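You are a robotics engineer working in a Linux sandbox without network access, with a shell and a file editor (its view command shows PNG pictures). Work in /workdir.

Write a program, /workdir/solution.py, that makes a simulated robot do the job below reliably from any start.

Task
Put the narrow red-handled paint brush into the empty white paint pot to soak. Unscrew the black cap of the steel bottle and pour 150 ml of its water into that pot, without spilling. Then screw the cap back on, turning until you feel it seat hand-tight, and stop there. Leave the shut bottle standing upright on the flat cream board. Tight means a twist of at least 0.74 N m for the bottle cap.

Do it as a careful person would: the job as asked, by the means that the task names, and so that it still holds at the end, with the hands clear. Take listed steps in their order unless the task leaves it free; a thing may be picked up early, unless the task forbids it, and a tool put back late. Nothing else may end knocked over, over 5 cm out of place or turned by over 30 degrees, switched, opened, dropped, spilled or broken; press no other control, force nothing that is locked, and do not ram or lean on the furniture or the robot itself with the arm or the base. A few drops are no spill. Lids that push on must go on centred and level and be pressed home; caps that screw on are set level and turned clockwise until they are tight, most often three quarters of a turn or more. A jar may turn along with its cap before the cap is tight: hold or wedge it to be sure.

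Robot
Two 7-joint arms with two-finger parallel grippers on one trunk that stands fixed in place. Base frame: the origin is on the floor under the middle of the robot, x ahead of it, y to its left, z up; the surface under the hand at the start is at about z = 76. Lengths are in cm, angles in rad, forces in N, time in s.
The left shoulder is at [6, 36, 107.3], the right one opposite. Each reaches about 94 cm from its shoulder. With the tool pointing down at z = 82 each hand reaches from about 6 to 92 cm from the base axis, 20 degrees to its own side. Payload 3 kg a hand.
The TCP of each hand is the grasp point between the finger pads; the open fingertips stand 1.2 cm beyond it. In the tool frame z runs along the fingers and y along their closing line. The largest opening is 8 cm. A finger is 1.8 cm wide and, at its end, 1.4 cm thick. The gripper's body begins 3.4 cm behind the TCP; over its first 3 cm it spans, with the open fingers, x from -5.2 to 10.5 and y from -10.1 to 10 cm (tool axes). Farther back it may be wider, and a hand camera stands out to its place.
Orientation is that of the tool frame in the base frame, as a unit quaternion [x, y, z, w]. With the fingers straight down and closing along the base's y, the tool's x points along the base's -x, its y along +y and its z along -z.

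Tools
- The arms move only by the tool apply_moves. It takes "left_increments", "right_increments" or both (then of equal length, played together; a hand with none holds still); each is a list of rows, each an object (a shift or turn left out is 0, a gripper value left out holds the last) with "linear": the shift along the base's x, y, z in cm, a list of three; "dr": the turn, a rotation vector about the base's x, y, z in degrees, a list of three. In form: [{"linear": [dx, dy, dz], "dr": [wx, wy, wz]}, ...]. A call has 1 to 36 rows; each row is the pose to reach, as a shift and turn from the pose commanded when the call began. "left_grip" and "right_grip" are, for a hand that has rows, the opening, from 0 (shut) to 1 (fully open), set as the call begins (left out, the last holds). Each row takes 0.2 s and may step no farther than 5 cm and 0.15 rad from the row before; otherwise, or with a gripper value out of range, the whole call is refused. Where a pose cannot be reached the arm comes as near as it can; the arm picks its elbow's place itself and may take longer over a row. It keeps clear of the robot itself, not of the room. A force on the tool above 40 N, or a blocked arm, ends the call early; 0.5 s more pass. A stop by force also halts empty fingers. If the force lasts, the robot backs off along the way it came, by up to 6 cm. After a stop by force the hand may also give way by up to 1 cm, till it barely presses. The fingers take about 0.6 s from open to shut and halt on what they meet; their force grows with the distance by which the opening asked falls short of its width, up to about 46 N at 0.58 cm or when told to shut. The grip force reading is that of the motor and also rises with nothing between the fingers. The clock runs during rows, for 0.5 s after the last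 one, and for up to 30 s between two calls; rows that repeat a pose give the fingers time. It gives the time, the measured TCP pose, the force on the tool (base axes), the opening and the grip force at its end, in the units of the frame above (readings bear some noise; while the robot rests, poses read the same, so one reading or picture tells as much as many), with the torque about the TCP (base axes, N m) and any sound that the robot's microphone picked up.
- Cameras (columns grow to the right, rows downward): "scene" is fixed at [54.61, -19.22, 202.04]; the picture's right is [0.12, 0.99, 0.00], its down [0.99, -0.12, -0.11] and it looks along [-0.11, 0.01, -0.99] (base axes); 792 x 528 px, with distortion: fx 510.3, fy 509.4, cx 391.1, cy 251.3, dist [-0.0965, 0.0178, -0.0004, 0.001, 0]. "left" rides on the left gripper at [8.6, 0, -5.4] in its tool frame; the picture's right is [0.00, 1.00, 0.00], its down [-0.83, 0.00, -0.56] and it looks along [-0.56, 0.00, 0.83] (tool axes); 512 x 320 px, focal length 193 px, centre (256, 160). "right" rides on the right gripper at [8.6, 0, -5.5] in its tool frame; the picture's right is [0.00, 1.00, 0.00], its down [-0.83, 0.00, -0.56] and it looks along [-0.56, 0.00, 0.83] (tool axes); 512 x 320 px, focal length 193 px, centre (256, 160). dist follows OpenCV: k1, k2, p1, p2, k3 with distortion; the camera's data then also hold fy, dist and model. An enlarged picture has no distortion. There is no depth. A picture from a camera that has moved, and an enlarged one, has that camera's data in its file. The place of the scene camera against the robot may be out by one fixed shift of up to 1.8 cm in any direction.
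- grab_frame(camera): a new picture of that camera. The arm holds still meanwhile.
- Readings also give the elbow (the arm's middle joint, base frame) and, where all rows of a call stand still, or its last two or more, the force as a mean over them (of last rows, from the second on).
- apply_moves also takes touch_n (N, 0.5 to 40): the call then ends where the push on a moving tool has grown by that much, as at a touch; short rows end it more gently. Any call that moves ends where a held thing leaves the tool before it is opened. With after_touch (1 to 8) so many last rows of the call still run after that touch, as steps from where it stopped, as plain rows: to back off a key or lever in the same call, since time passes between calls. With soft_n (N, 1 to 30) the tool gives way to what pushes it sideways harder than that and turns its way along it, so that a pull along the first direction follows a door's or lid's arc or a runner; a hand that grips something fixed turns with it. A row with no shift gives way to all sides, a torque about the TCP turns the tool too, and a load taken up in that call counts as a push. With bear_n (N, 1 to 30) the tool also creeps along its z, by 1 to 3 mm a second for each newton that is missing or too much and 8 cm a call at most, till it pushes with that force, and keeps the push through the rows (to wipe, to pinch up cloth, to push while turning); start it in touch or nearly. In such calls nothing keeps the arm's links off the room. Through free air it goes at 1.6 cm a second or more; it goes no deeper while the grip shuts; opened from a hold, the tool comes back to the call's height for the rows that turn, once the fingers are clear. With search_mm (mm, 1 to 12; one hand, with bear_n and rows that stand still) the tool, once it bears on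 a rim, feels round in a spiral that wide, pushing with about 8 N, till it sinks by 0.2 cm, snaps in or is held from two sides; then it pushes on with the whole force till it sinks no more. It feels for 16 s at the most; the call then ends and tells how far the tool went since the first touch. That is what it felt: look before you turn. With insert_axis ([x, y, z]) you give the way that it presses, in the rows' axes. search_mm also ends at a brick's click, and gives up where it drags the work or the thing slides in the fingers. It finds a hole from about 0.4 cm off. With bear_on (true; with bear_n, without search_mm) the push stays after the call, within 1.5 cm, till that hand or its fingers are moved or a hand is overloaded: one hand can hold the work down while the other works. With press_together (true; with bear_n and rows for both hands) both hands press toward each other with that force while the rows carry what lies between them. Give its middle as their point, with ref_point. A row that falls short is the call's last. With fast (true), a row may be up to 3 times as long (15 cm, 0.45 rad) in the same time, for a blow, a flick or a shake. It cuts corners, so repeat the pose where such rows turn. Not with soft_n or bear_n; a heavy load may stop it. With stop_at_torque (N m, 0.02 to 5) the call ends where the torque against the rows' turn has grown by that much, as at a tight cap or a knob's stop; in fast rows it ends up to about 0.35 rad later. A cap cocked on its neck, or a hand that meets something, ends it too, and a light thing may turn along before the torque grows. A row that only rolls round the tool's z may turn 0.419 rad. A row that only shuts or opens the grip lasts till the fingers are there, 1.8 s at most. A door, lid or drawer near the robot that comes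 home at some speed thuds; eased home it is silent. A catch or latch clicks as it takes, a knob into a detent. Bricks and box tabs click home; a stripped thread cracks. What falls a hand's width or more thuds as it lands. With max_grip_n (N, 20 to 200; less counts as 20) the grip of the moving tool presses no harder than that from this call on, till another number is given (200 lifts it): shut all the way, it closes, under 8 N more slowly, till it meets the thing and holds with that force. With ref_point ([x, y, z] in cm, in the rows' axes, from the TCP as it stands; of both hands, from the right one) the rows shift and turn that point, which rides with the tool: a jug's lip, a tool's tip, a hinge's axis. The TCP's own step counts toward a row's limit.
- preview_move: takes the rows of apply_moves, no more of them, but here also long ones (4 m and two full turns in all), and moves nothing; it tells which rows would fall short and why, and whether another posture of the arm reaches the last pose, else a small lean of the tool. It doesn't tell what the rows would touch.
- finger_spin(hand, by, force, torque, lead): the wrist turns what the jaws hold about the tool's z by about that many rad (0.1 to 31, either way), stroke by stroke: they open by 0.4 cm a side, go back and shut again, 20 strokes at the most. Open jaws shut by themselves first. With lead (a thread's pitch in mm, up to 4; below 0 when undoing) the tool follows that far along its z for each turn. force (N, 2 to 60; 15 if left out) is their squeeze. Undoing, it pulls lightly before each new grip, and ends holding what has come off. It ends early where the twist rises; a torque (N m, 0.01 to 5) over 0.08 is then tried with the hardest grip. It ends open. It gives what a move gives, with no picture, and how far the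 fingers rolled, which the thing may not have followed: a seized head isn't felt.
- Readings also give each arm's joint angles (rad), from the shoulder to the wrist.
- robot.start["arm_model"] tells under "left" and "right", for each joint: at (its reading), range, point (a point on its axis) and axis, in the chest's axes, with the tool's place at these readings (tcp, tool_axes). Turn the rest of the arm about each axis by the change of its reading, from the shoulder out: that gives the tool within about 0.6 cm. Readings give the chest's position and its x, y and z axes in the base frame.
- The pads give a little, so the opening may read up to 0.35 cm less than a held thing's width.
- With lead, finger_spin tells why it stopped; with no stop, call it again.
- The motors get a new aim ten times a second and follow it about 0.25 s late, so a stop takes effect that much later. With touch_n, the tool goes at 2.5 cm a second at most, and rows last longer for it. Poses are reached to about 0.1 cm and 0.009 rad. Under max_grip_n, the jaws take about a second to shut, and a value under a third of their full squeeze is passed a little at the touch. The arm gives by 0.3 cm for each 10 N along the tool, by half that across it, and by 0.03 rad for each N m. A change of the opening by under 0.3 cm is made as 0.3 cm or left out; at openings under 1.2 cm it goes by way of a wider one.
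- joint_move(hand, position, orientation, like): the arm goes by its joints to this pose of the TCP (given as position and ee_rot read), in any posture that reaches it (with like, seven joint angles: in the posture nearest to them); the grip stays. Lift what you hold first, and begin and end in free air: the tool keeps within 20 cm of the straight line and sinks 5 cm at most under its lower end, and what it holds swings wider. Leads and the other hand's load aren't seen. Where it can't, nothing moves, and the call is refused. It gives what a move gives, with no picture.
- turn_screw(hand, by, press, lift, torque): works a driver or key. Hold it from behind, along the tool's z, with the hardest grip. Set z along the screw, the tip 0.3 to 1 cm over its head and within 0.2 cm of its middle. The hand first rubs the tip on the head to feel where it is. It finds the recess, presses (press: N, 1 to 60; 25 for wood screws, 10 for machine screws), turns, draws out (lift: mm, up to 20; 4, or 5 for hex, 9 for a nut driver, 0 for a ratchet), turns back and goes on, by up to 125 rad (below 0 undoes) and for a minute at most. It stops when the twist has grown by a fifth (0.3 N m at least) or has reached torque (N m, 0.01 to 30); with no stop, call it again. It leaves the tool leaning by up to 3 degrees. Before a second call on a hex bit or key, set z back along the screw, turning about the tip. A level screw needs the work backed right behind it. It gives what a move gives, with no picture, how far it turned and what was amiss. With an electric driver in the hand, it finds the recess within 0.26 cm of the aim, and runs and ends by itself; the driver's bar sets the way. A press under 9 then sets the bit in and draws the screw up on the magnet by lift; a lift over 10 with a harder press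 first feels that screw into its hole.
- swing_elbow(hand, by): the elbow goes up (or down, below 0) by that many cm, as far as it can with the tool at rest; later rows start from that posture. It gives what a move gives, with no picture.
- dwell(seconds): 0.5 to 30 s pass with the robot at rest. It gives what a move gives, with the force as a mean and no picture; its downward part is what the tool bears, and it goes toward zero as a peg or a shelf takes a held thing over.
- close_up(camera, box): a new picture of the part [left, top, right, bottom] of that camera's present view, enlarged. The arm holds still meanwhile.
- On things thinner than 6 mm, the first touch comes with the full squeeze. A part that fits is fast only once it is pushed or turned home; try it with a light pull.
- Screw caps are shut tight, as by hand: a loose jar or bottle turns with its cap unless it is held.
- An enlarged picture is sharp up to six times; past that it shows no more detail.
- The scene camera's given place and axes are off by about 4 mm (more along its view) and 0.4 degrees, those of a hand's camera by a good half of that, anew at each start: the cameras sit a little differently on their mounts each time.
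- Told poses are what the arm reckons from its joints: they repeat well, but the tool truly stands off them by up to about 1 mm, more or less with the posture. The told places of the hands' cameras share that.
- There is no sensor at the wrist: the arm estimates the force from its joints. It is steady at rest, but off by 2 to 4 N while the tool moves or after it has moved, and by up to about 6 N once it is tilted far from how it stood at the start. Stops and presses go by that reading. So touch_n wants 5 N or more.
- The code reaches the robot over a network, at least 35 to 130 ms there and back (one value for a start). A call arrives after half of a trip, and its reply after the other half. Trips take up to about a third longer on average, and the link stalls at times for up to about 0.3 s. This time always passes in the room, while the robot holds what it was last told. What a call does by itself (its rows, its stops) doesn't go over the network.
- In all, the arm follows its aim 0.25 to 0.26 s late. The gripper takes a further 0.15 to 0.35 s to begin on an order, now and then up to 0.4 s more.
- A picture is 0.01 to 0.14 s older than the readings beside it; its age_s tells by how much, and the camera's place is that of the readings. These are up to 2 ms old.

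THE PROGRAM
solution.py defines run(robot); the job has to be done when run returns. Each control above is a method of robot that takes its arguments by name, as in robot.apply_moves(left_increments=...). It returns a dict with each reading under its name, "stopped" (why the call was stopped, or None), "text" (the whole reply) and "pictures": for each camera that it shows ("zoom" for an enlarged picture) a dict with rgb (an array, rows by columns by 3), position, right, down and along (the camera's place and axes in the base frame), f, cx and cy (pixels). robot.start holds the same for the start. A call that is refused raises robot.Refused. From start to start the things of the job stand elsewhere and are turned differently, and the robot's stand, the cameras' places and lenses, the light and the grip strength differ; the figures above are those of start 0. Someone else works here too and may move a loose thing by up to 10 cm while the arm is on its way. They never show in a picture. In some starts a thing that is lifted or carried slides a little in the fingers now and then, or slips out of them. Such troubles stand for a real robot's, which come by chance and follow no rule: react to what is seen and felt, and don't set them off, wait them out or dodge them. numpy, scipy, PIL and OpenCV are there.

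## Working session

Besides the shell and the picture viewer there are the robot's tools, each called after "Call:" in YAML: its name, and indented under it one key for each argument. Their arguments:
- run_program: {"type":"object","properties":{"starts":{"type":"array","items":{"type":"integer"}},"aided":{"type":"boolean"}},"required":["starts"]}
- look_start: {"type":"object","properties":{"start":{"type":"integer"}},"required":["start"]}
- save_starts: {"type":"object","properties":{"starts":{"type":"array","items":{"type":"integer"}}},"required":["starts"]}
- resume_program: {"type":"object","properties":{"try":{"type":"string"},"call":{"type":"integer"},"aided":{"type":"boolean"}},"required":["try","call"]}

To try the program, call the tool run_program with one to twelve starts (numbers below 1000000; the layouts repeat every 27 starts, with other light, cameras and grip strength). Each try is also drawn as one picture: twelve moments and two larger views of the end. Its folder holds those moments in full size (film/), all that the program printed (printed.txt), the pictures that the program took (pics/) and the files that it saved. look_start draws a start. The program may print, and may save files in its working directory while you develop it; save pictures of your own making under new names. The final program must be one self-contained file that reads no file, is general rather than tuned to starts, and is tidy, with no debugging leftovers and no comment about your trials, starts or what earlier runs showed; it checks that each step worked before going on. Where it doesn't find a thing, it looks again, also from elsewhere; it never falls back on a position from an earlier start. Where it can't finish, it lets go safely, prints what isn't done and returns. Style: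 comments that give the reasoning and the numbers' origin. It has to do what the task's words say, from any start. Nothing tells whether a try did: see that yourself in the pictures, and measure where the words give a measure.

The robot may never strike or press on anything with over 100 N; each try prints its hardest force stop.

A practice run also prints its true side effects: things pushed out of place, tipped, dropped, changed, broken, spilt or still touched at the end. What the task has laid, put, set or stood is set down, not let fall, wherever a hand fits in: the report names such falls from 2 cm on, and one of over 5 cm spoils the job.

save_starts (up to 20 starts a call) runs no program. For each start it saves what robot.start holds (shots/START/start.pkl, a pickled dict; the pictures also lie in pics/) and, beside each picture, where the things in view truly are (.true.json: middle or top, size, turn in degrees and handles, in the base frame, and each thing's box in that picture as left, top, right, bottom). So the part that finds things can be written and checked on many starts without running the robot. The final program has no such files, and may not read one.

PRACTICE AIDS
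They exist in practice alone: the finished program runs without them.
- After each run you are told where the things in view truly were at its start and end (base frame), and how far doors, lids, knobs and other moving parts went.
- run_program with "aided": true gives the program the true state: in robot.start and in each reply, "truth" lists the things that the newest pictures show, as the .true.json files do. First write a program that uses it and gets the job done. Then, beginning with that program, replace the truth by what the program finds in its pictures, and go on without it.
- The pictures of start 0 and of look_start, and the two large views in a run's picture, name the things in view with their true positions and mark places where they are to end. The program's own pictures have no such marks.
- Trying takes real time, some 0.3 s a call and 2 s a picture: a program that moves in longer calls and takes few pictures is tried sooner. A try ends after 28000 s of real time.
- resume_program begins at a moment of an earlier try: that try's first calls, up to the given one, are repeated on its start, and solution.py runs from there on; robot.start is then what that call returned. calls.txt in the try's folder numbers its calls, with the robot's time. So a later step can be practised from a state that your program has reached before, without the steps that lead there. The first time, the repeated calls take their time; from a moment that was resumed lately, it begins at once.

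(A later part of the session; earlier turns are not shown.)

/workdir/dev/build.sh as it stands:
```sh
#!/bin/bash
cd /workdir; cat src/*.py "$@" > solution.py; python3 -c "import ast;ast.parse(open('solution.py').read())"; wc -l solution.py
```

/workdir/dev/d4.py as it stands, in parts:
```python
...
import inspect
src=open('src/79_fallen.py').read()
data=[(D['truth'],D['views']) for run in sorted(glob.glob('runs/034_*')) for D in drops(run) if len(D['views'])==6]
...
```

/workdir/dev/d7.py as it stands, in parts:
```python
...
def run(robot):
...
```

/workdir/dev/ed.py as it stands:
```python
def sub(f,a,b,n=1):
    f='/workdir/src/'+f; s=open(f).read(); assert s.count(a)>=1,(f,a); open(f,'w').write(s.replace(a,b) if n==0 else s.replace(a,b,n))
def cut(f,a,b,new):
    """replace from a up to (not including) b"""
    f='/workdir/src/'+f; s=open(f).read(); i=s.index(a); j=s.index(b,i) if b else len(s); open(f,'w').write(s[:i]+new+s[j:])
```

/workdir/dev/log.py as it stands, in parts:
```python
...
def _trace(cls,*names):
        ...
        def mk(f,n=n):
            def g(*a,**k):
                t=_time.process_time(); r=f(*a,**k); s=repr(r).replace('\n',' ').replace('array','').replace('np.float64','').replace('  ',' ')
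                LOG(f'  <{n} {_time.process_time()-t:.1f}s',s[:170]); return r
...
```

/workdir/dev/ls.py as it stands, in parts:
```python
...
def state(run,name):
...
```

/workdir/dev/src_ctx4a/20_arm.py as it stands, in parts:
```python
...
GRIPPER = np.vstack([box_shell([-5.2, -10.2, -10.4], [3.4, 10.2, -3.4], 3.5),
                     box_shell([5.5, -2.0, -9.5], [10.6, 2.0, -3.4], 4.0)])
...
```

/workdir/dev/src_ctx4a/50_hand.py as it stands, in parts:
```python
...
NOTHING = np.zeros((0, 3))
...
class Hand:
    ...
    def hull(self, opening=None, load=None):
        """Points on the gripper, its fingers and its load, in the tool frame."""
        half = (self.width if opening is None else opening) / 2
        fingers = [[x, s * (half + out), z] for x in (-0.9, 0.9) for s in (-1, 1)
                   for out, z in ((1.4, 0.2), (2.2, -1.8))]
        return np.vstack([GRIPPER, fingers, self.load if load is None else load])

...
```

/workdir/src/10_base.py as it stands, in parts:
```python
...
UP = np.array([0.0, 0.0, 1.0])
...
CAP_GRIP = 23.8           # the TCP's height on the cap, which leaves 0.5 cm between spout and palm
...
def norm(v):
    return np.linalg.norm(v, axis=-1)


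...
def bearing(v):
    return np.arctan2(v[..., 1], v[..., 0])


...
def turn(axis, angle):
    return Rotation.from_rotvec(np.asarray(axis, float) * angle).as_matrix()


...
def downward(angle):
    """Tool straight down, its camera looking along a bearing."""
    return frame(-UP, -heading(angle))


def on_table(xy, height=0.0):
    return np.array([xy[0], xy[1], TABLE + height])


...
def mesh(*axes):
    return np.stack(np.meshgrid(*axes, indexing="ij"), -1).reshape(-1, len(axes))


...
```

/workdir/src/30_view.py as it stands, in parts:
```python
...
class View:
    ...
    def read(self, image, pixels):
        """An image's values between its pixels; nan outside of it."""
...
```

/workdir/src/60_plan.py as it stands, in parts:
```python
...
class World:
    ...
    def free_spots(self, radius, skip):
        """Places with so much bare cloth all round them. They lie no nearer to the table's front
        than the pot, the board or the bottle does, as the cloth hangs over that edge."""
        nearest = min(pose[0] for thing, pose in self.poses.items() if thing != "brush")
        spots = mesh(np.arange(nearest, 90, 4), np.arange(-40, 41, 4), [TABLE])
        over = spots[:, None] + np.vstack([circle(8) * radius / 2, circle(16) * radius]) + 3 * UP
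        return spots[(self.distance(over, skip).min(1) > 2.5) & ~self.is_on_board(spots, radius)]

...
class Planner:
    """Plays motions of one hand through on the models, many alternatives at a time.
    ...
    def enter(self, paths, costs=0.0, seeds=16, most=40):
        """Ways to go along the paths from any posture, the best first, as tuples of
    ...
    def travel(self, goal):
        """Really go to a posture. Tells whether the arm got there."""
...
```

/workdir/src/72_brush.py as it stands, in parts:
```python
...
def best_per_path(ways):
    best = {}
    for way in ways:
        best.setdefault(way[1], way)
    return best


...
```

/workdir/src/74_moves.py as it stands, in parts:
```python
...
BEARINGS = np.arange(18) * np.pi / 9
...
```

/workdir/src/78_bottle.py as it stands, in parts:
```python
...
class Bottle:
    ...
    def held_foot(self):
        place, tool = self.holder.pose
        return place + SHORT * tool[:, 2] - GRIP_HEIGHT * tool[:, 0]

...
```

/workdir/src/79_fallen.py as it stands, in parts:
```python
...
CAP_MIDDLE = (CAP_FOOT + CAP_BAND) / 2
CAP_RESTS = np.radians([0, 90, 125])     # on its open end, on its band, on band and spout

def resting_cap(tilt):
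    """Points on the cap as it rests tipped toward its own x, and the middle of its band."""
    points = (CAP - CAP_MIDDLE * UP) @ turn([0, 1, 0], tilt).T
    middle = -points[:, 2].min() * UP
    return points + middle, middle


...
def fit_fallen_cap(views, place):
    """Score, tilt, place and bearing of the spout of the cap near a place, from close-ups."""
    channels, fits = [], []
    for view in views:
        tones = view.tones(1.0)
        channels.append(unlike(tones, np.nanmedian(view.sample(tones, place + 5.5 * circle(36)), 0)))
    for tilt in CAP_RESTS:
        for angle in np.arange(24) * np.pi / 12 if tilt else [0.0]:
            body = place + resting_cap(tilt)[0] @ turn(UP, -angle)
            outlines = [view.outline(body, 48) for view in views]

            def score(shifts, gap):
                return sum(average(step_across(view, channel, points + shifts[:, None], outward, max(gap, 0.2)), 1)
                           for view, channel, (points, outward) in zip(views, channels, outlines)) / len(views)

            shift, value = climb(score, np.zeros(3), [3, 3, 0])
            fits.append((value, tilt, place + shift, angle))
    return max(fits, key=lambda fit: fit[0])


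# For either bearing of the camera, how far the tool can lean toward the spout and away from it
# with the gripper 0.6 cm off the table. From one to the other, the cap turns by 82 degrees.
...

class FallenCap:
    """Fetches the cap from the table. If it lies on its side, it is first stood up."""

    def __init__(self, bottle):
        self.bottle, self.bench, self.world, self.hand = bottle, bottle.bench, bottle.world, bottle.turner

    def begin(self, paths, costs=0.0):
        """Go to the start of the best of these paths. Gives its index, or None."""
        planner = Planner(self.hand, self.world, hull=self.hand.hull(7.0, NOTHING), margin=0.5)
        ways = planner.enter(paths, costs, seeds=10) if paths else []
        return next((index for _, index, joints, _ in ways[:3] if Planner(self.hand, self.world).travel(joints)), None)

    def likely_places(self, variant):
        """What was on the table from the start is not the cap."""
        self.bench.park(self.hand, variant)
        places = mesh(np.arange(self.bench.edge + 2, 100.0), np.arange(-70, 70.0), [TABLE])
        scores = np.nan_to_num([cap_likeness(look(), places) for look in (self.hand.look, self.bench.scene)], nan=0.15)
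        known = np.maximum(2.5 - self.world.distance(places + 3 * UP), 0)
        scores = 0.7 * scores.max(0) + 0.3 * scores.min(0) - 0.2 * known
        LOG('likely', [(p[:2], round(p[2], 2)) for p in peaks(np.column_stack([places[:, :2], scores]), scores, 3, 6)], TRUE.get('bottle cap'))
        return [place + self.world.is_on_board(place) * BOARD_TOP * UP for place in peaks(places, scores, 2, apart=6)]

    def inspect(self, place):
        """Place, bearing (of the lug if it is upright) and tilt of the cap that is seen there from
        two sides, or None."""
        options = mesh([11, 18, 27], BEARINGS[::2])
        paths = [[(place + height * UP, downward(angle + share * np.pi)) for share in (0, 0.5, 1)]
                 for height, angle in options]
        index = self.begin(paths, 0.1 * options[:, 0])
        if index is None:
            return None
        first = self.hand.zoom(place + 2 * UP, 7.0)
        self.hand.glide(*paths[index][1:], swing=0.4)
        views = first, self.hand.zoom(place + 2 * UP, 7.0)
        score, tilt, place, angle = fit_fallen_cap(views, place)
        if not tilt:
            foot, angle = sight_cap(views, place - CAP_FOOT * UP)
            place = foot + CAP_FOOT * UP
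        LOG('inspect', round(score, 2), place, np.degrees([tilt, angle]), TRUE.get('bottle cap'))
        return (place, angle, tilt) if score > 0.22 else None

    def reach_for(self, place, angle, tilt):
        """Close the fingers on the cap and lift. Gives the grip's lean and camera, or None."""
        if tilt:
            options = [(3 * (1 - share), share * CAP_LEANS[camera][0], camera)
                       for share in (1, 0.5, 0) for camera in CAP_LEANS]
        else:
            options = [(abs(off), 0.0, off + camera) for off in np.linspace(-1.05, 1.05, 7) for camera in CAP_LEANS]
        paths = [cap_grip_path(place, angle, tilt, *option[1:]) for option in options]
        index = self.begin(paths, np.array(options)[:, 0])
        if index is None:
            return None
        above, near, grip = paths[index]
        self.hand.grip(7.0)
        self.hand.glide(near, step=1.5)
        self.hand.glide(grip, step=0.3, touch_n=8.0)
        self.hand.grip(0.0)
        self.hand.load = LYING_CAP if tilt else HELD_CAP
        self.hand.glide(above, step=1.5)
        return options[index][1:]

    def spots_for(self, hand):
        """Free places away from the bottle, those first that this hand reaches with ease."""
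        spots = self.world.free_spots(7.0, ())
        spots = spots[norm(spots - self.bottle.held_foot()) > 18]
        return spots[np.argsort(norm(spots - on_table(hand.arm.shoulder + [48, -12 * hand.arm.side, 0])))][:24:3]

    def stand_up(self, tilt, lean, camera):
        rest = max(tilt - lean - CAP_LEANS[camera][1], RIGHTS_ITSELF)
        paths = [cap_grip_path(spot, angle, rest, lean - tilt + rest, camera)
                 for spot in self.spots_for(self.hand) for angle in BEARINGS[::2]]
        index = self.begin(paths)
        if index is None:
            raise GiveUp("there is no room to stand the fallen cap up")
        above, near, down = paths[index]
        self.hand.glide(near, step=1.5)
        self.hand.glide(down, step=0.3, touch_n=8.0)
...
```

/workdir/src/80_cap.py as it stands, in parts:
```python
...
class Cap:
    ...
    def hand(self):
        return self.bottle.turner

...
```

Call:
run_program:
  starts: [70,65,68,72]
  aided: true

```text
start 70: the program ran to its end; ended at 905 s after 595 calls; force stops 0; side effects: flask/cap was dropped, not set down; picture: runs/035_start70/film.png
truly, at the start (base frame, cm): narrow paint brush middle [35.5, 41.5, 76.7], turned -35.0 degrees; paint pot middle [34.4, 14.5, 82.0], turned -161.0 degrees; steel bottle middle [59.1, -6.0, 87.9], turned -166.0 degrees; sample board middle [59.6, -30.7, 76.6], turned -179.0 degrees; bottle cap middle [58.5, -6.2, 100.5], turned -166.0 degrees; tin lid middle [54.0, 53.0, 88.8], turned -75.0 degrees; navy paint tin middle [54.0, 53.0, 82.2], turned -75.0 degrees
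truly, at the end (base frame, cm): narrow paint brush middle [35.4, 16.4, 84.6], turned -121.0 degrees; paint pot middle [34.4, 14.5, 82.0], turned -160.0 degrees; steel bottle middle [58.4, -30.9, 89.1], turned -169.0 degrees; sample board middle [59.6, -30.7, 76.6], turned -179.0 degrees; bottle cap middle [57.9, -31.2, 101.8], turned -157.0 degrees
truly, parts that move: pole grip slides from 0 (shut) to 360 (open) mm: -0 at the start, -0 to -0 on the way, -0 at the end; pole locking collar turns from 0 (shut) to 90 (open) degrees: 0 at the start, 0 to 0 on the way, 0 at the end
ok

start 65: the program ran to its end; ended at 672 s after 429 calls; force stops 0; side effects: flask/cap was dropped, not set down; picture: runs/035_start65/film.png
truly, at the start (base frame, cm): narrow paint brush middle [38.7, 28.5, 76.7], turned -69.0 degrees; paint pot middle [51.0, 5.9, 82.0], turned -1.0 degrees; steel bottle middle [54.1, -10.1, 87.9], turned 69.0 degrees; sample board middle [45.3, -44.6, 76.6], turned 152.0 degrees; bottle cap middle [54.3, -9.5, 100.5], turned 69.0 degrees
truly, at the end (base frame, cm): narrow paint brush middle [52.9, 7.0, 84.6], turned -149.0 degrees; paint pot middle [51.0, 5.9, 82.0], turned -2.0 degrees; steel bottle middle [44.6, -44.6, 89.1], turned 118.0 degrees; sample board middle [45.3, -44.6, 76.6], turned 152.0 degrees; bottle cap middle [44.4, -45.2, 101.8], turned -108.0 degrees
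truly, parts that move: pole grip slides from 0 (shut) to 360 (open) mm: -0 at the start, -0 to -0 on the way, -0 at the end; pole locking collar turns from 0 (shut) to 90 (open) degrees: 0 at the start, 0 to 0 on the way, 0 at the end
ok

start 68: the program ran to its end; ended at 618 s after 396 calls; force stops 0; side effects: flask/cap was dropped, not set down; picture: runs/035_start68/film.png
truly, at the start (base frame, cm): narrow paint brush middle [28.1, -3.2, 76.7], turned -113.0 degrees; paint pot middle [39.6, 27.7, 82.0], turned 105.0 degrees; steel bottle middle [56.1, -6.8, 87.9], turned 63.0 degrees; sample board middle [52.1, -37.3, 76.6], turned -168.0 degrees; bottle cap middle [56.4, -6.2, 100.5], turned 63.0 degrees; tin lid middle [54.0, 48.0, 88.8], turned -75.0 degrees; wide paint brush middle [70.8, 24.6, 76.7], turned -86.0 degrees
truly, at the end (base frame, cm): narrow paint brush middle [39.8, 29.9, 84.6], turned -90.0 degrees; paint pot middle [39.6, 27.7, 82.0], turned 105.0 degrees; steel bottle middle [52.1, -37.6, 89.1], turned 65.0 degrees; sample board middle [52.1, -37.3, 76.6], turned -168.0 degrees; bottle cap middle [51.9, -38.2, 101.8], turned -111.0 degrees
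truly, parts that move: pole grip slides from 0 (shut) to 360 (open) mm: -0 at the start, -0 to -0 on the way, -0 at the end; pole locking collar turns from 0 (shut) to 90 (open) degrees: 0 at the start, 0 to 0 on the way, 0 at the end
ok

start 72: the program ran to its end; ended at 321 s after 207 calls; force stops 0; side effects: flask is still touched; picture: runs/035_start72/film.png
truly, at the start (base frame, cm): narrow paint brush middle [49.2, 27.7, 76.7], turned -104.0 degrees; paint pot middle [50.0, 5.2, 82.0], turned 172.0 degrees; steel bottle middle [64.2, -16.9, 87.9], turned -59.0 degrees; sample board middle [56.4, -46.5, 76.6], turned 127.0 degrees; bottle cap middle [64.5, -17.4, 100.5], turned -59.0 degrees
truly, at the end (base frame, cm): narrow paint brush middle [51.8, 6.2, 84.6], turned -149.0 degrees; paint pot middle [50.0, 5.2, 82.0], turned 172.0 degrees; steel bottle middle [49.8, 28.0, 87.9], turned -57.0 degrees; sample board middle [59.2, -45.5, 76.6], turned 127.0 degrees; sponge middle [51.1, -72.7, 77.4]; short pencil middle [61.3, -75.2, 76.4], turned 176.0 degrees; pencil middle [59.9, -86.2, 76.4], turned -158.0 degrees; tin lid middle [79.0, 48.0, 88.8], turned -75.0 degrees; navy paint tin middle [79.0, 48.0, 82.2], turned -75.0 degrees; screw middle [51.6, -92.7, 76.3], turned 80.0 degrees; flat screwdriver middle [66.9, -87.3, 77.3], turned 88.0 degrees; stubby screwdriver middle [54.9, -94.6, 77.3], turned 22.0 degrees; cross-head screwdriver middle [57.5, -96.6, 77.2], turned 22.0 degrees; bottle cap middle [89.7, -36.7, 77.5], turned -104.0 degrees
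EXC GiveUp('the cap has fallen and cannot be fetched')
```

```bash
cd /workdir; for s in 70 65 68 72; do echo == $s; grep "^DROP\|^likely\|^inspect\|^FETCHED\|^is off\|^cap se\|^turned\|GIVEUP\|<reach_for\|^slide\|<begin.*None" runs/035_start$s/log.txt | sed "s/'name': 'bottle cap', //; s/'size': [^]]*], //; s/, 'foot_top_z.*//; s/array//g; s/np.float64//g; s/'centre': //" | cut -c1-170; done
```

```text
== 70
DROP 0 [54.29 31.97 99.2 ] {[57.6, 36.7, 78.3], 'yaw': -49.0, 'tilt': 179
likely [(([58., 37.]), (0.66)), (([ 51., -41.]), (0.52)), (([44., 13.]), (0.39))] {[57.6, 36.7, 78.3], 'yaw': -49.0, 'tilt': 179
inspect 0.27 [57.16 38.06 76.  ] [125.  75.] {[57.6, 36.7, 78.3], 'yaw': -49.0, 'tilt': 179
  <reach_for 0.1s (0.0, 0.0)
likely [(([56., 33.]), (0.68)), (([ 50., -40.]), (0.39)), (([ 32., -42.]), (0.36))] {[56.3, 32.5, 77.5], 'yaw': -154.0, 'tilt': 125
inspect 0.37 [55.7 33.1 76. ] [125. 330.] {[56.3, 32.5, 77.5], 'yaw': -154.0, 'tilt': 125
  <reach_for 0.1s (0.92, 0.0)
likely [(([54.,  8.]), (0.71)), (([ 50., -40.]), (0.39)), (([ 31., -41.]), (0.36))] {[52.6, 7.4, 78.0], 'yaw': 127.0, 'tilt': 125
inspect 0.35 [53.68  7.66 76.  ] [125. 210.] {[52.6, 7.4, 78.0], 'yaw': 127.0, 'tilt': 125
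  <reach_for 0.2s (0.0, 3.141592653589793)
likely [(([53., 14.]), (0.62)), (([ 51., -41.]), (0.52)), (([44., 13.]), (0.4))] {[52.6, 13.1, 78.0], 'yaw': 159.0, 'tilt': 125
inspect 0.35 [53.46 13.94 76.  ] [125. 240.] {[52.6, 13.1, 78.0], 'yaw': 159.0, 'tilt': 125
  <reach_for 0.2s (0.25, 3.141592653589793)
likely [(([51., 10.]), (0.65)), (([ 50., -40.]), (0.39)), (([ 31., -42.]), (0.32))] {[50.7, 9.2, 77.5], 'yaw': 146.0, 'tilt': 125
inspect 0.35 [50.76 10.1  76.  ] [125. 270.] {[50.7, 9.2, 77.5], 'yaw': 146.0, 'tilt': 125
  <begin 0.0s None
  <reach_for 0.0s None
likely [(([51., 11.]), (0.81)), (([ 50., -18.]), (0.41)), (([78., 52.]), (0.37))] {[50.7, 9.2, 77.5], 'yaw': 146.0, 'tilt': 125
inspect 0.34 [50.74 10.1  76.  ] [125. 270.] {[50.7, 9.2, 77.5], 'yaw': 146.0, 'tilt': 125
  <reach_for 0.1s (0.92, 0.0)
likely [(([54., 14.]), (0.55)), (([ 50., -18.]), (0.4)), (([44., 13.]), (0.38))] {[54.0, 13.1, 78.3], 'yaw': -152.0, 'tilt': 0
inspect 0.26 [54.5  13.46 76.  ] [  0. 210.] {[54.0, 13.1, 78.3], 'yaw': -152.0, 'tilt': 0
  <reach_for 0.2s (0.0, (3.141592653589793))
FETCHED
DROP 1 [ 46.19  28.03 105.15] {[52.8, 33.5, 77.8], 'yaw': 94.0, 'tilt': 125
likely [(([53., 33.]), (0.59)), (([ 51., -41.]), (0.51)), (([ 31., -41.]), (0.42))] {[52.8, 33.5, 77.8], 'yaw': 94.0, 'tilt': 125
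inspect 0.37 [53.76 33.1  76.  ] [125. 180.] {[52.8, 33.5, 77.8], 'yaw': 94.0, 'tilt': 125
  <reach_for 0.1s (0.5, 3.141592653589793)
likely [(([57., 24.]), (0.65)), (([ 31., -41.]), (0.41)), (([ 50., -40.]), (0.4))] {[57.0, 23.5, 77.5], 'yaw': -144.0, 'tilt': 125
inspect 0.34 [56.34 24.46 76.  ] [125. 330.] {[57.0, 23.5, 77.5], 'yaw': -144.0, 'tilt': 125
  <reach_for 0.1s (0.92, 0.0)
likely [(([50., 19.]), (0.88)), (([ 50., -40.]), (0.39)), (([78., 52.]), (0.38))] {[51.0, 20.2, 77.5], 'yaw': 123.0, 'tilt': 125
inspect 0.33 [50.24 19.76 76.  ] [125.   0.] {[51.0, 20.2, 77.5], 'yaw': 123.0, 'tilt': 125
  <reach_for 0.1s (0.92, 0.0)
likely [(([54., 14.]), (0.54)), (([ 51., -41.]), (0.52)), (([44., 13.]), (0.4))] {[55.1, 12.6, 78.3], 'yaw': -80.0, 'tilt': 0
inspect 0.28 [54.92 13.32 76.  ] [  0. 280.] {[55.1, 12.6, 78.3], 'yaw': -80.0, 'tilt': 0
  <reach_for 0.2s (0.0, (0.0))
FETCHED
DROP 2 [ 50.28  -8.05 102.95] {[51.5, 6.9, 78.1], 'yaw': 163.0, 'tilt': 125
is off 0.2323331356048584
likely [(([ 51., -41.]), (0.56)), (([53.,  6.]), (0.55)), (([44., 14.]), (0.4))] {[51.5, 6.9, 78.1], 'yaw': 163.0, 'tilt': 125
  <begin 0.0s None
inspect 0.33 [52.34  7.82 76.  ] [125. 240.] {[51.5, 6.9, 78.1], 'yaw': 163.0, 'tilt': 125
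  <reach_for 0.2s (0.0, 0.0)
likely [(([53.,  6.]), (0.64)), (([ 50., -40.]), (0.4)), (([ 31., -41.]), (0.37))] {[51.4, 6.1, 78.2], 'yaw': -159.0, 'tilt': 180
inspect 0.33 [51.3  6.2 76. ] [125. 210.] {[51.2, 6.1, 78.2], 'yaw': -159.0, 'tilt': 179
  <begin 0.0s None
  <reach_for 0.1s None
likely [(([52.,  6.]), (0.82)), (([ 50., -18.]), (0.39)), (([78., 52.]), (0.37))] {[50.8, 5.9, 78.3], 'yaw': -159.0, 'tilt': 180
inspect 0.24 [51.32  7.26 76.  ] [ 90. 285.] {[50.7, 5.9, 78.3], 'yaw': -159.0, 'tilt': 179
  <reach_for 0.1s (0.92, 0.0)
likely [(([53., 12.]), (0.62)), (([ 50., -18.]), (0.4)), (([44., 13.]), (0.38))] {[54.2, 11.1, 78.1], 'yaw': -115.0, 'tilt': 125
inspect 0.37 [53.44 12.24 76.  ] [125. 315.] {[54.2, 11.1, 78.1], 'yaw': -115.0, 'tilt': 125
  <reach_for 0.1s (0.92, 0.0)
likely [(([54., 14.]), (0.6)), (([ 51., -18.]), (0.42)), (([ 82., -41.]), (0.3))] {[54.5, 14.0, 78.3], 'yaw': 127.0, 'tilt': 0
inspect 0.26 [54.77 13.58 76.  ] [  0. 125.] {[54.5, 14.0, 78.3], 'yaw': 127.0, 'tilt': 0
  <reach_for 0.2s (0.0, (3.141592653589793))
slide [ 0.05  0.   -0.13] [ 0.   -3.62  0.  ] 0.44242831103362146
cap seat [ 0.05 -0.02  0.26]
turned 6.366536637070929
== 65
DROP 0 [ 69.23   4.03 101.38] {[72.3, 9.0, 78.3], 'yaw': -69.0, 'tilt': 179
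likely [(([73.,  9.]), (0.84)), (([ 76., -43.]), (0.42)), (([ 31., -50.]), (0.41))] {[72.3, 9.0, 78.3], 'yaw': -69.0, 'tilt': 179
inspect 0.23 [71.6  8.9 76. ] [90. 60.] {[72.3, 9.0, 78.3], 'yaw': -69.0, 'tilt': 179
  <reach_for 0.1s (0.0, 0.0)
likely [(([60., 25.]), (0.67)), (([ 76., -43.]), (0.43)), (([ 32., -50.]), (0.42))] {[60.4, 23.9, 77.6], 'yaw': -162.0, 'tilt': 125
inspect 0.39 [60.16 24.78 76.  ] [125. 315.] {[60.4, 23.9, 77.6], 'yaw': -162.0, 'tilt': 125
  <reach_for 0.8s (0.25, 3.141592653589793)
likely [(([44., 42.]), (0.87)), (([60., -5.]), (0.49)), (([ 76., -43.]), (0.45))] {[43.1, 43.2, 77.8], 'yaw': 8.0, 'tilt': 125
inspect 0.39 [42.82 42.16 76.  ] [125. 105.] {[43.1, 43.2, 77.8], 'yaw': 8.0, 'tilt': 125
  <reach_for 0.1s (0.92, 0.0)
likely [(([61., 25.]), (0.75)), (([ 76., -43.]), (0.44)), (([ 31., -50.]), (0.42))] {[60.2, 24.9, 78.3], 'yaw': -118.0, 'tilt': 0
inspect 0.25 [60.47 25.5  76.  ] [  0. 245.] {[60.2, 24.9, 78.3], 'yaw': -118.0, 'tilt': 0
  <reach_for 0.2s (0.0, (3.141592653589793))
FETCHED
DROP 1 [45.25 28.02 98.67] {[54.3, 23.2, 77.9], 'yaw': 22.0, 'tilt': 125
likely [(([55., 23.]), (0.8)), (([ 76., -43.]), (0.43)), (([ 31., -50.]), (0.41))] {[54.3, 23.2, 77.9], 'yaw': 22.0, 'tilt': 125
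inspect 0.38 [54.16 22.06 76.  ] [125. 105.] {[54.3, 23.2, 77.9], 'yaw': 22.0, 'tilt': 125
  <reach_for 0.1s (0.92, 0.0)
likely [(([64., 22.]), (0.45)), (([ 32., -50.]), (0.41)), (([ 47., -59.]), (0.41))] {[64.9, 20.9, 77.6], 'yaw': -116.0, 'tilt': 125
inspect 0.41 [64.06 21.5  76.  ] [125.   0.] {[64.9, 20.9, 77.6], 'yaw': -116.0, 'tilt': 125
  <reach_for 0.1s (0.46, 0.0)
likely [(([70., -3.]), (0.83)), (([59., -5.]), (0.5)), (([ 76., -43.]), (0.44))] {[68.0, -3.1, 77.8], 'yaw': 131.0, 'tilt': 125
inspect 0.38 [68.94 -2.54 76.  ] [125. 240.] {[68.0, -3.1, 77.8], 'yaw': 131.0, 'tilt': 125
  <begin 0.0s None
  <reach_for 0.0s None
likely [(([70., -3.]), (0.76)), (([ 31., -50.]), (0.41)), (([ 76., -43.]), (0.41))] {[68.0, -3.1, 77.8], 'yaw': 131.0, 'tilt': 125
inspect 0.41 [68.94 -2.6  76.  ] [125. 225.] {[68.0, -3.1, 77.8], 'yaw': 131.0, 'tilt': 125
  <reach_for 0.1s (0.5, 3.141592653589793)
likely [(([55., 24.]), (0.59)), (([ 76., -43.]), (0.4)), (([ 32., -50.]), (0.39))] {[54.4, 24.5, 78.3], 'yaw': 119.0, 'tilt': 0
inspect 0.24 [54.76 24.01 76.  ] [  0. 115.] {[54.4, 24.5, 78.3], 'yaw': 119.0, 'tilt': 0
  <reach_for 0.2s (0.0, (3.141592653589793))
FETCHED
DROP 2 [65.23 -4.01 98.94] {[70.1, -1.1, 78.3], 'yaw': 39.0, 'tilt': 0
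is off 0.5719998041788737
likely [(([70., -1.]), (0.76)), (([ 76., -43.]), (0.42)), (([ 31., -50.]), (0.4))] {[70.1, -1.1, 78.3], 'yaw': 39.0, 'tilt': 0
inspect 0.29 [69.57 -1.46 76.  ] [ 0. 40.] {[70.1, -1.1, 78.3], 'yaw': 39.0, 'tilt': 0
  <reach_for 0.3s (0.0, (3.8415926535897933))
slide [-0.08  0.   -0.08] [ 0.   -0.83  0.  ] 0.7424155596499555
cap seat [ 0.04 -0.    0.1 ]
turned 6.298892592898191
== 68
DROP 0 [39.65 -8.01 98.17] {[40.2, 1.9, 77.9], 'yaw': 138.0, 'tilt': 125
likely [(([42.,  2.]), (0.79)), (([ 46., -49.]), (0.37)), (([ 64., -47.]), (0.33))] {[40.2, 1.9, 77.9], 'yaw': 138.0, 'tilt': 125
inspect 0.4 [41.5   2.34 76.  ] [125. 225.] {[40.2, 1.9, 77.9], 'yaw': 138.0, 'tilt': 125
  <reach_for 0.2s (0.92, 0.0)
likely [(([75.,  0.]), (0.87)), (([ 48., -50.]), (0.49)), (([ 42., -26.]), (0.35))] {[75.2, 0.5, 77.5], 'yaw': -109.0, 'tilt': 125
inspect 0.4 [74.54  0.7  76.  ] [125.  15.] {[75.2, 0.5, 77.5], 'yaw': -109.0, 'tilt': 125
  <begin 0.0s None
  <reach_for 0.0s None
likely [(([76.,  0.]), (0.83)), (([ 59., -24.]), (0.38)), (([ 48., -51.]), (0.36))] {[75.2, 0.5, 77.5], 'yaw': -109.0, 'tilt': 125
inspect 0.45 [74.54  0.76 76.  ] [125.  15.] {[75.2, 0.5, 77.5], 'yaw': -109.0, 'tilt': 125
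  <reach_for 0.1s (0.0, 0.0)
likely [(([58.,  7.]), (0.85)), (([ 56., -23.]), (0.47)), (([ 48., -51.]), (0.36))] {[56.8, 6.8, 77.7], 'yaw': -160.0, 'tilt': 125
inspect 0.43 [56.9   7.94 76.  ] [125. 300.] {[56.8, 6.8, 77.7], 'yaw': -160.0, 'tilt': 125
  <reach_for 0.1s (0.92, 0.0)
likely [(([61., 13.]), (0.74)), (([ 57., -23.]), (0.39)), (([ 72., -44.]), (0.38))] {[59.4, 13.5, 78.3], 'yaw': -176.0, 'tilt': 0
inspect 0.34 [60.17 13.52 76.  ] [  0. 185.] {[59.4, 13.5, 78.3], 'yaw': -176.0, 'tilt': 0
  <reach_for 0.2s (0.0, (3.141592653589793))
FETCHED
DROP 1 [47.68 12.03 99.61] {[54.5, 17.5, 77.7], 'yaw': 84.0, 'tilt': 125
likely [(([57., 17.]), (0.73)), (([ 48., -51.]), (0.37)), (([ 64., -47.]), (0.33))] {[54.5, 17.5, 77.7], 'yaw': 84.0, 'tilt': 125
inspect 0.46 [55.6 17.1 76. ] [125. 195.] {[54.5, 17.5, 77.7], 'yaw': 84.0, 'tilt': 125
  <reach_for 0.1s (0.25, 3.141592653589793)
likely [(([42.,  7.]), (0.83)), (([ 47., -50.]), (0.48)), (([ 42., -26.]), (0.35))] {[39.9, 7.4, 77.6], 'yaw': 91.0, 'tilt': 125
inspect 0.44 [41.   7.4 76. ] [125. 210.] {[39.9, 7.4, 77.6], 'yaw': 91.0, 'tilt': 125
  <reach_for 0.1s (0.92, 0.0)
likely [(([72.,  4.]), (0.66)), (([ 48., -51.]), (0.35)), (([ 64., -47.]), (0.34))] {[70.5, 4.5, 78.3], 'yaw': -91.0, 'tilt': 0
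inspect 0.36 [70.61  5.16 76.  ] [  0. 270.] {[70.5, 4.5, 78.3], 'yaw': -91.0, 'tilt': 0
  <reach_for 0.2s (0.0, (0.0))
FETCHED
DROP 2 [63.7   4.02 98.78] {[65.8, 9.0, 78.3], 'yaw': -113.0, 'tilt': 0
is off 0.5128283500671387
likely [(([67.,  9.]), (0.65)), (([ 46., -48.]), (0.37)), (([ 64., -47.]), (0.34))] {[65.8, 9.0, 78.3], 'yaw': -113.0, 'tilt': 0
inspect 0.36 [66.12  9.64 76.  ] [  0. 250.] {[65.8, 9.0, 78.3], 'yaw': -113.0, 'tilt': 0
  <reach_for 0.2s (0.0, (3.141592653589793))
slide [-0.02  0.    0.  ] [ 0.   -0.09  0.  ] 0.9286836252776768
cap seat [-0.04  0.01 -0.05]
turned 6.235987997790689
== 72
DROP 0 [ 81.89 -32.02 101.99] {[76.4, -37.5, 77.7], 'yaw': -88.0, 'tilt': 125
likely [(([ 76., -38.]), (0.72)), (([ 72., -45.]), (0.35)), (([ 52., -60.]), (0.35))] {[76.4, -37.5, 77.7], 'yaw': -88.0, 'tilt': 125
inspect 0.41 [ 75.6 -37.1  76. ] [125.  15.] {[76.4, -37.5, 77.7], 'yaw': -88.0, 'tilt': 125
  <reach_for 0.1s (0.25, 3.141592653589793)
likely [(([ 89., -36.]), (0.89)), (([ 74., -43.]), (0.37)), (([ 54., -59.]), (0.37))] {[89.7, -36.7, 77.5], 'yaw': -104.0, 'tilt': 125
  <begin 0.0s None
inspect 0.08 [ 72.3  -43.08  76.  ] [125.   0.] {[89.7, -36.7, 77.5], 'yaw': -104.0, 'tilt': 125
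likely [(([ 90., -37.]), (0.74)), (([ 74., -45.]), (0.4)), (([ 96., -43.]), (0.39))] {[89.7, -36.7, 77.5], 'yaw': -104.0, 'tilt': 125
  <begin 0.1s None
inspect 0.07 [ 75.18 -44.16  76.  ] [ 90. 210.] {[89.7, -36.7, 77.5], 'yaw': -104.0, 'tilt': 125
likely [(([ 89., -37.]), (0.83)), (([ 65., -32.]), (0.4)), (([ 74., -43.]), (0.36))] {[89.7, -36.7, 77.5], 'yaw': -104.0, 'tilt': 125
  <begin 0.0s None
inspect 0.1 [ 64.16 -32.5   76.  ] [125. 315.] {[89.7, -36.7, 77.5], 'yaw': -104.0, 'tilt': 125
likely [(([ 89., -36.]), (0.89)), (([ 54., -59.]), (0.38)), (([ 74., -43.]), (0.35))] {[89.7, -36.7, 77.5], 'yaw': -104.0, 'tilt': 125
  <begin 0.0s None
inspect 0.1 [ 53.9 -56.9  77.2] [90. 45.] {[89.7, -36.7, 77.5], 'yaw': -104.0, 'tilt': 125
likely [(([ 90., -37.]), (0.73)), (([ 74., -45.]), (0.4)), (([ 65., -32.]), (0.4))] {[89.7, -36.7, 77.5], 'yaw': -104.0, 'tilt': 125
  <begin 0.0s None
inspect 0.06 [ 75.24 -44.24  76.  ] [ 90. 210.] {[89.7, -36.7, 77.5], 'yaw': -104.0, 'tilt': 125
likely [(([ 89., -37.]), (0.84)), (([ 64., -32.]), (0.42)), (([ 96., -43.]), (0.36))] {[89.7, -36.7, 77.5], 'yaw': -104.0, 'tilt': 125
  <begin 0.0s None
inspect 0.11 [ 64.64 -31.92  76.  ] [125. 300.] {[89.7, -36.7, 77.5], 'yaw': -104.0, 'tilt': 125
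likely [(([ 89., -36.]), (0.88)), (([ 54., -59.]), (0.37)), (([ 74., -43.]), (0.37))] {[89.7, -36.7, 77.5], 'yaw': -104.0, 'tilt': 125
  <begin 0.0s None
inspect 0.1 [ 53.97 -56.87  77.2 ] [90. 45.] {[89.7, -36.7, 77.5], 'yaw': -104.0, 'tilt': 125
GIVEUP the cap has fallen and cannot be fetched
```

```bash
cd /workdir; for s in 68 65 70; do grep -B8 "<stand_up" runs/035_start$s/log.txt | grep -A3 "touch_n" | grep -v "^--" | sed 's/ F \[.*\] w / w /; s/ q \[[^]]*\]//' | cut -c1-130 | awk '/touch_n/{a=$0; getline; print a " | " $0}'; done; sed -n "$(grep -n '^DROP 0' runs/035_start68/log.txt | cut -d: -f1),+62p" runs/035_start68/log.txt | sed 's/ F \[.*\] w / w /; s/ q \[[^]]*\]//' | cut -c1-150 | tail -42
```

```text
#127 apply t211.8 R487 l [71.52, 4.22, 78.98] w 5.31 {'touch_n': 8.0} |     held le cap [-1.64 -0.23  0.07] tilt 50 29
#175 apply t282.5 R655 l [55.38, 8.14, 79.52] w 5.05 {'touch_n': 8.0} !! stopped in row 7 (left hand): the force on the tool chang |     held le cap [-0.66 -0.36  1.63] tilt 97 29
#197 apply t321.1 R748 l [59.82, 12.17, 79.05] w 5.08 {'touch_n': 8.0} |     held le cap [-1.27 -0.54  0.41] tilt 44 28
#259 apply t416.4 R976 l [44.09, 8.16, 79.07] w 5.1 {'touch_n': 8.0} |     held le cap [1.01 0.76 1.28] tilt 58 37
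#287 apply t460.9 R1090 l [71.43, 4.14, 79.03] w 5.05 {'touch_n': 8.0} |     held le cap [-1.33 -0.74  0.41] tilt 45 29
#120 apply t197.1 R499 l [61.07, 24.19, 79.2] w 4.94 {'touch_n': 8.0} |     held le cap [-0.41 -0.46  0.68] tilt 151 28
#152 apply t253.0 R639 l [45.5, 39.61, 79.06] w 4.99 {'touch_n': 8.0} |     held le cap [1.   0.41 1.4 ] tilt 58 38
#178 apply t292.1 R745 l [61.03, 24.28, 79.04] w 6.06 {'touch_n': 8.0} |     held le cap [-1.26 -0.12  0.27] tilt 44 28
#230 apply t371.4 R954 l [61.04, 24.24, 78.99] w 5.25 {'touch_n': 8.0} |     held le cap [-1.6   0.02  0.18] tilt 53 29
#258 apply t414.3 R1068 l [69.32, 0.16, 79.2] w 5.02 {'touch_n': 8.0} |     held le cap [-1.19 -0.39  1.1 ] tilt 70 28
#306 apply t490.1 R1254 l [53.67, 24.19, 78.85] w 6.06 {'touch_n': 8.0} |     held le cap [1.38 0.09 0.73] tilt 44 38
#113 apply t189.7 R465 l [58.05, 32.18, 79.43] w 4.94 {'touch_n': 8.0} !! stopped in row 7 (left hand): the force on the tool chan |     held le cap [ 1.09 -0.55  0.92] tilt 151 29
#139 apply t231.0 R560 l [54.38, 12.21, 78.95] w 4.97 {'touch_n': 8.0} |     held le cap [-1.51 -0.42  0.66] tilt 48 29
#162 apply t269.2 R660 l [54.51, 16.4, 79.23] w 6.07 {'touch_n': 8.0} !! stopped in row 7 (left hand): the force on the tool chang |     held le cap [0.99 0.09 1.34] tilt 72 37
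#185 apply t304.0 R750 l [54.51, 12.46, 79.0] w 6.1 {'touch_n': 8.0} |     held le cap [1.38 0.07 0.83] tilt 58 37
#237 apply t377.6 R933 l [54.33, 12.2, 79.0] w 5.09 {'touch_n': 8.0} |     held le cap [-1.54 -0.25  0.6 ] tilt 45 28
#304 apply t477.0 R1166 l [53.92, 28.33, 78.95] w 4.87 {'touch_n': 8.0} !! stopped in row 7 (left hand): the force on the tool cha |     held le cap [1.92 0.65 2.14] tilt 64 37
#331 apply t518.6 R1269 l [54.42, 12.23, 79.01] w 0.0 {'touch_n': 8.0} |     held le cap [ 3.62 -3.78 -1.52] tilt 148 29
#356 apply t557.9 R1369 l [54.37, 12.25, 78.94] w 4.99 {'touch_n': 8.0} |     held le cap [-1.42  0.46  0.59] tilt 43 29
#418 apply t649.0 R1588 l [54.36, 12.19, 79.13] w 0.0 {'touch_n': 8.0} |     held le cap [-5.36  0.6   3.88] tilt 179 29
#471 apply t724.4 R1792 l [54.3, 11.95, 79.03] w 5.02 {'touch_n': 8.0} |     held le cap [-0.84 -0.67  0.04] tilt 131 6
#495 apply t762.7 R1880 l [54.39, 12.2, 79.0] w 5.04 {'touch_n': 8.0} |     held le cap [-1.35 -0.51 -0.18] tilt 44 29
#117 joint t191.2 R443 l [41.24, 2.03, 89.0] w 8.0 
  <begin 0.2s np.int64(0)
#118 apply t192.6 R445 l [41.2, 2.05, 89.02] w 7.0 {'left_grip': 0.875}
#119 apply t194.4 R449 l [41.14, 2.04, 80.94] w 7.0 
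#120 apply t196.4 R452 l [41.12, 2.04, 78.98] w 7.0 {'touch_n': 8.0}
#121 apply t198.2 R456 l [41.11, 2.02, 78.99] w 5.31 {'left_grip': 0.0}
#122 apply t200.2 R461 l [41.13, 2.03, 88.92] w 5.31 
    held le cap [-1.63 -0.08  0.03] tilt 125 37
  <reach_for 0.2s (0.92, 0.0)
#123 joint t203.6 R468 l [52.68, 3.34, 122.35] w 5.31 
    held le cap [-1.71 -0.15  0.04] tilt 91 45
#124 joint t206.2 R474 l [69.46, 4.83, 137.35] w 5.29 
    held le cap [-1.62 -0.17  0.08] tilt 20 44
#125 joint t208.0 R478 l [71.44, 4.11, 88.94] w 5.31 
    held le cap [-1.6  -0.09  0.13] tilt 50 29
  <begin 1.0s np.int64(62)
#126 apply t209.8 R483 l [71.54, 4.18, 81.05] w 5.31 
    held le cap [-1.57 -0.21  0.11] tilt 50 29
#127 apply t211.8 R487 l [71.52, 4.22, 78.98] w 5.31 {'touch_n': 8.0}
    held le cap [-1.64 -0.23  0.07] tilt 50 29
#128 apply t213.4 R490 l [71.52, 4.22, 78.99] w 7.0 {'left_grip': 0.875}
#129 apply t215.4 R494 l [71.45, 4.24, 89.0] w 7.0 
  <stand_up 1.0s None
#130 joint t216.8 R497 l [71.66, 5.43, 97.85] w 7.0 
#131 joint t218.3 R499 l [64.23, 5.85, 110.07] w 7.0 
#132 joint t219.9 R502 l [51.87, 8.55, 123.44] w 7.0 
#133 joint t220.9 R505 l [48.12, 9.5, 125.94] w 7.0 
#134 pic left R506
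#135 pic scene R507
likely [(array([75.,  0.]), np.float64(0.87)), (array([ 48., -50.]), np.float64(0.49)), (array([ 42., -26.]), np.float64(0.35))] {'name': 'bottle cap'
#136 joint t223.2 R511 l [52.24, 10.74, 125.67] w 7.0 
#137 joint t225.1 R515 l [64.23, 6.2, 112.91] w 7.0 
#138 joint t227.0 R518 l [72.68, 2.85, 97.63] w 7.0 
#139 joint t228.3 R520 l [74.99, -0.06, 86.99] w 7.0 
  <begin 0.6s np.int64(6)
#140 pic left R521
#141 apply t230.8 R525 l [74.98, 0.01, 87.03] w 7.0 
#142 pic left R526
inspect 0.4 [74.54  0.7  76.  ] [125.  15.] {'name': 'bottle cap', 'centre': [75.2, 0.5, 77.5], 'size': [6.4, 5.1, 4.6], 'yaw': -109.0, 'tilt': 125, '
  <begin 0.0s None
  <reach_for 0.0s None
#143 joint t233.9 R532 l [60.85, 15.34, 119.0] w 7.0 
```

```bash
cd /workdir; grep -n -B3 "MOVED sample" runs/035_start72/log.txt | cut -c1-200; grep -c "leant" runs/035_*/log.txt; grep -n "stopped" runs/035_*/log.txt | grep -v "as was asked\|torque" | cut -c1-60,170-330 | head; python3 - <<'E'
exec(open('/workdir/dev/ed.py').read())
sub('79_fallen.py','np.radians([0, 90, 125])     # on its open end, on its band, on band and spout','np.radians([0, 125, 180])    # on its open end, on its side, on its spout')
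sub('79_fallen.py','if tilt else [0.0]:','if tilt == CAP_RESTS[1] else [0.0]:')
cut('79_fallen.py','# For either bearing of the camera','class FallenCap','''# For either bearing of the camera, how far the tool may lean toward the spout to take the cap, and
# away from it to let it go from 1 cm up. From one to the other, the cap turns by 93 degrees.
CAP_LEANS = {0.0: (1.0, 0.63), np.pi: (0.52, 1.11)}
RIGHTS_ITSELF = 0.56      # about as high as wide, it falls onto its open end from under 45 degrees
LYING_CAP = mesh([-3.5, 3.5], [-2.5, 2.5], [-3.0, 3.0])


def cap_grip_path(place, angle, tilt, lean, camera):
    """Straight down to the grip across the band of a cap whose spout points along that bearing,
    but no lower than leaves 0.6 cm under the gripper."""
    tool = turn(UP, angle) @ turn([0, 1, 0], lean) @ downward(camera)
    grip = resting_cap(tilt)[1] - (CAP_GRIP - CAP_MIDDLE) * tool[:, 2]
    grip[2] = max(grip[2], 0.6 - (GRIPPER @ tool[2]).min())
    return [(place + grip + height * UP, tool) for height in (10, 2, 0)]


''')
cut('79_fallen.py','        if tilt:\n            options = [(3','        index = self.begin(paths, np.array','''        if tilt:
            options = [(3 * (1 - share), turned, share * CAP_LEANS[camera][0], camera) for share in (1, 0.4, 0)
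                       for camera in CAP_LEANS for turned in ([0] if tilt == CAP_RESTS[1] else BEARINGS[::2])]
        else:
            options = [(abs(off), off, 0.0, camera) for off in np.linspace(-1.05, 1.05, 7) for camera in CAP_LEANS]
        paths = [cap_grip_path(place, angle + turned, tilt, *grip) for _, turned, *grip in options]
''')
sub('79_fallen.py','return options[index][1:]','return options[index][2:]')
cut('79_fallen.py','    def spots_for','        if index is None:\n            raise','''    def spots_for(self, hand):
        """Free places away from the bottle, those first that this hand reaches with ease."""
        spots = self.world.free_spots(7.0, ())
        spots = spots[norm(spots - self.bottle.held_foot()) > 20]
        return spots[np.argsort(norm(spots - on_table(hand.arm.shoulder + [44, -12 * hand.arm.side, 0])))][:24:3]

    def stand_up(self, tilt, lean, camera):
        """If this grip cannot turn it far enough, it is laid on its side where a better one can."""
        rest = next(rest for rest in (RIGHTS_ITSELF, CAP_RESTS[1], tilt) if tilt - rest <= lean + CAP_LEANS[camera][1])
        spots, shoulder = self.spots_for(self.hand), self.hand.arm.shoulder
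        options = [(0.2 * rank + (rest > 1) * abs(np.cos(angle - bearing(spot - shoulder))), spot, angle)
                   for rank, spot in enumerate(spots) for angle in BEARINGS[::2]]
        paths = [cap_grip_path(spot, angle, rest, lean - tilt + rest, camera) for _, spot, angle in options]
        index = self.begin(paths, [option[0] for option in options])
''')
E
python3 - <<'E'
exec(open('/workdir/dev/ls.py').read())
for c,(a,b) in CAP_LEANS.items():
    for tilt,lean in((CAP_RESTS[1],a),(RIGHTS_ITSELF,a-CAP_RESTS[1]+RIGHTS_ITSELF)):
        p,t=cap_grip_path(np.zeros(3),0,tilt,lean,c)[2]; print(c,round(lean,2),'raise',p[2]-(resting_cap(tilt)[1]-(CAP_GRIP - CAP_MIDDLE)*t[:,2])[2])
# which bearings of the spout allow a full lean?
for run in('runs/035_start70','runs/035_start68','runs/035_start72'):
    B,W=state(run,'open'); F=FallenCap(W); H=W.turner
    for s in F.spots_for(H)[:3]:
        pl=Planner(H,B.world,hull=H.hull(7.0,NOTHING),margin=0.5)
        print(run[-2:],s[:2],[''.join('x' if pl.enter([cap_grip_path(s,a+bearing(s-H.arm.shoulder),CAP_RESTS[1],CAP_LEANS[c][0],c)],seeds=10) else '.' for a in np.arange(12)*np.pi/6) for c in CAP_LEANS])
E
```

```text
153-#102 joint t164.7 R397 r [75.79, -37.05, 89.23] F [0.0, 0.2, 1.4] M [0.02, 0.2, -0.06] w 8.0 q [-0.15, 0.83, 0.23, 1.26, -0.23, 1.32, -3.3] 
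154-  <begin 0.1s np.int64(3)
155-#103 apply t166.0 R399 r [75.77, -37.05, 89.22] F [0.2, 0.0, 1.6] M [0.03, 0.2, -0.05] w 6.99 q [-0.15, 0.83, 0.23, 1.26, -0.23, 1.32, -3.3] {'right_grip': 0.875}
156:MOVED sample board [56.4, -46.5, 76.6] [59.2, -45.5, 76.6] 127.0 127.0 0
runs/035_start65/log.txt:0
runs/035_start68/log.txt:0
runs/035_start70/log.txt:0
runs/035_start72/log.txt:0
runs/035_start70/log.txt:507:#325 joint t510.0 R1247 l [55.3 !! stopped (left hand): the held thing left the tool; the commanded pose is now the measured one
runs/035_start70/log.txt:634:#413 apply t640.8 R1570 l [52.36]  !! stopped in row 5 (left hand): the held thing left the tool; the commanded pose is now the measured one
0.0 1.0 raise 0.1913196439308309
0.0 -0.62 raise 1.3447133100941668
3.141592653589793 0.52 raise 0.0
3.141592653589793 -1.1 raise 1.2347545918669969
70 [50.25 24.  ] ['xxx........x', 'xxxx.......x']
70 [54.25 24.  ] ['xxx.x....x.x', 'xxxxxx...xxx']
70 [54.25 28.  ] ['xxx..x...xxx', 'xxxxxx....xx']
68 [55.69 24.  ] ['..x.........', '.x.........x']
68 [59.69 24.  ] ['............', '...xx...xx..']
68 [59.69 20.  ] ['........x...', '....x...xx..']
72 [ 77.87 -32.  ] ['.......xxx..', '.......xxxx.']
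72 [ 81.87 -32.  ] ['.......xxx..', '.......xxx..']
72 [ 81.87 -40.  ] ['......xxxx..', '.....xxxxx..']
```

```bash
cd /workdir; python3 - <<'E'
exec(open('/workdir/dev/ed.py').read())
cut('79_fallen.py','    def begin(self','    def likely_places','''    def ways(self, paths, costs=0.0):
        planner = Planner(self.hand, self.world, hull=self.hand.hull(7.0, NOTHING), margin=0.5)
        return planner.enter(paths, costs, seeds=10, most=500) if paths else []

    def begin(self, paths, costs):
        """Go to the start of the best of these paths. Gives its index, or None."""
        return next((index for _, index, joints, _ in self.ways(paths, costs)[:3]
                     if Planner(self.hand, self.world).travel(joints)), None)

''')
cut('79_fallen.py','        spots, shoulder = self.spots_for','        if index is None:\n            raise','''        poses = list(itertools.product(self.spots_for(self.hand), BEARINGS[::2]))
        costs = np.linspace(0, 1.5, len(poses))
        if rest > RIGHTS_ITSELF:
            good = best_per_path(self.ways([cap_grip_path(*pose, rest, CAP_LEANS[np.pi][0], np.pi) for pose in poses]))
            costs += [good[index][0] if index in good else 9 for index in range(len(poses))]
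        paths = [cap_grip_path(*pose, rest, lean - tilt + rest, camera) for pose in poses]
        index = self.begin(paths, costs)
''')
E
sed -i 's/int(w.poses\[.pot.\]\[0\]\*1000)/int(w.poses["pot"][1]*1000)%9999/' dev/d7.py; dev/build.sh dev/log.py dev/d7.py
```

```text
2545 solution.py
```

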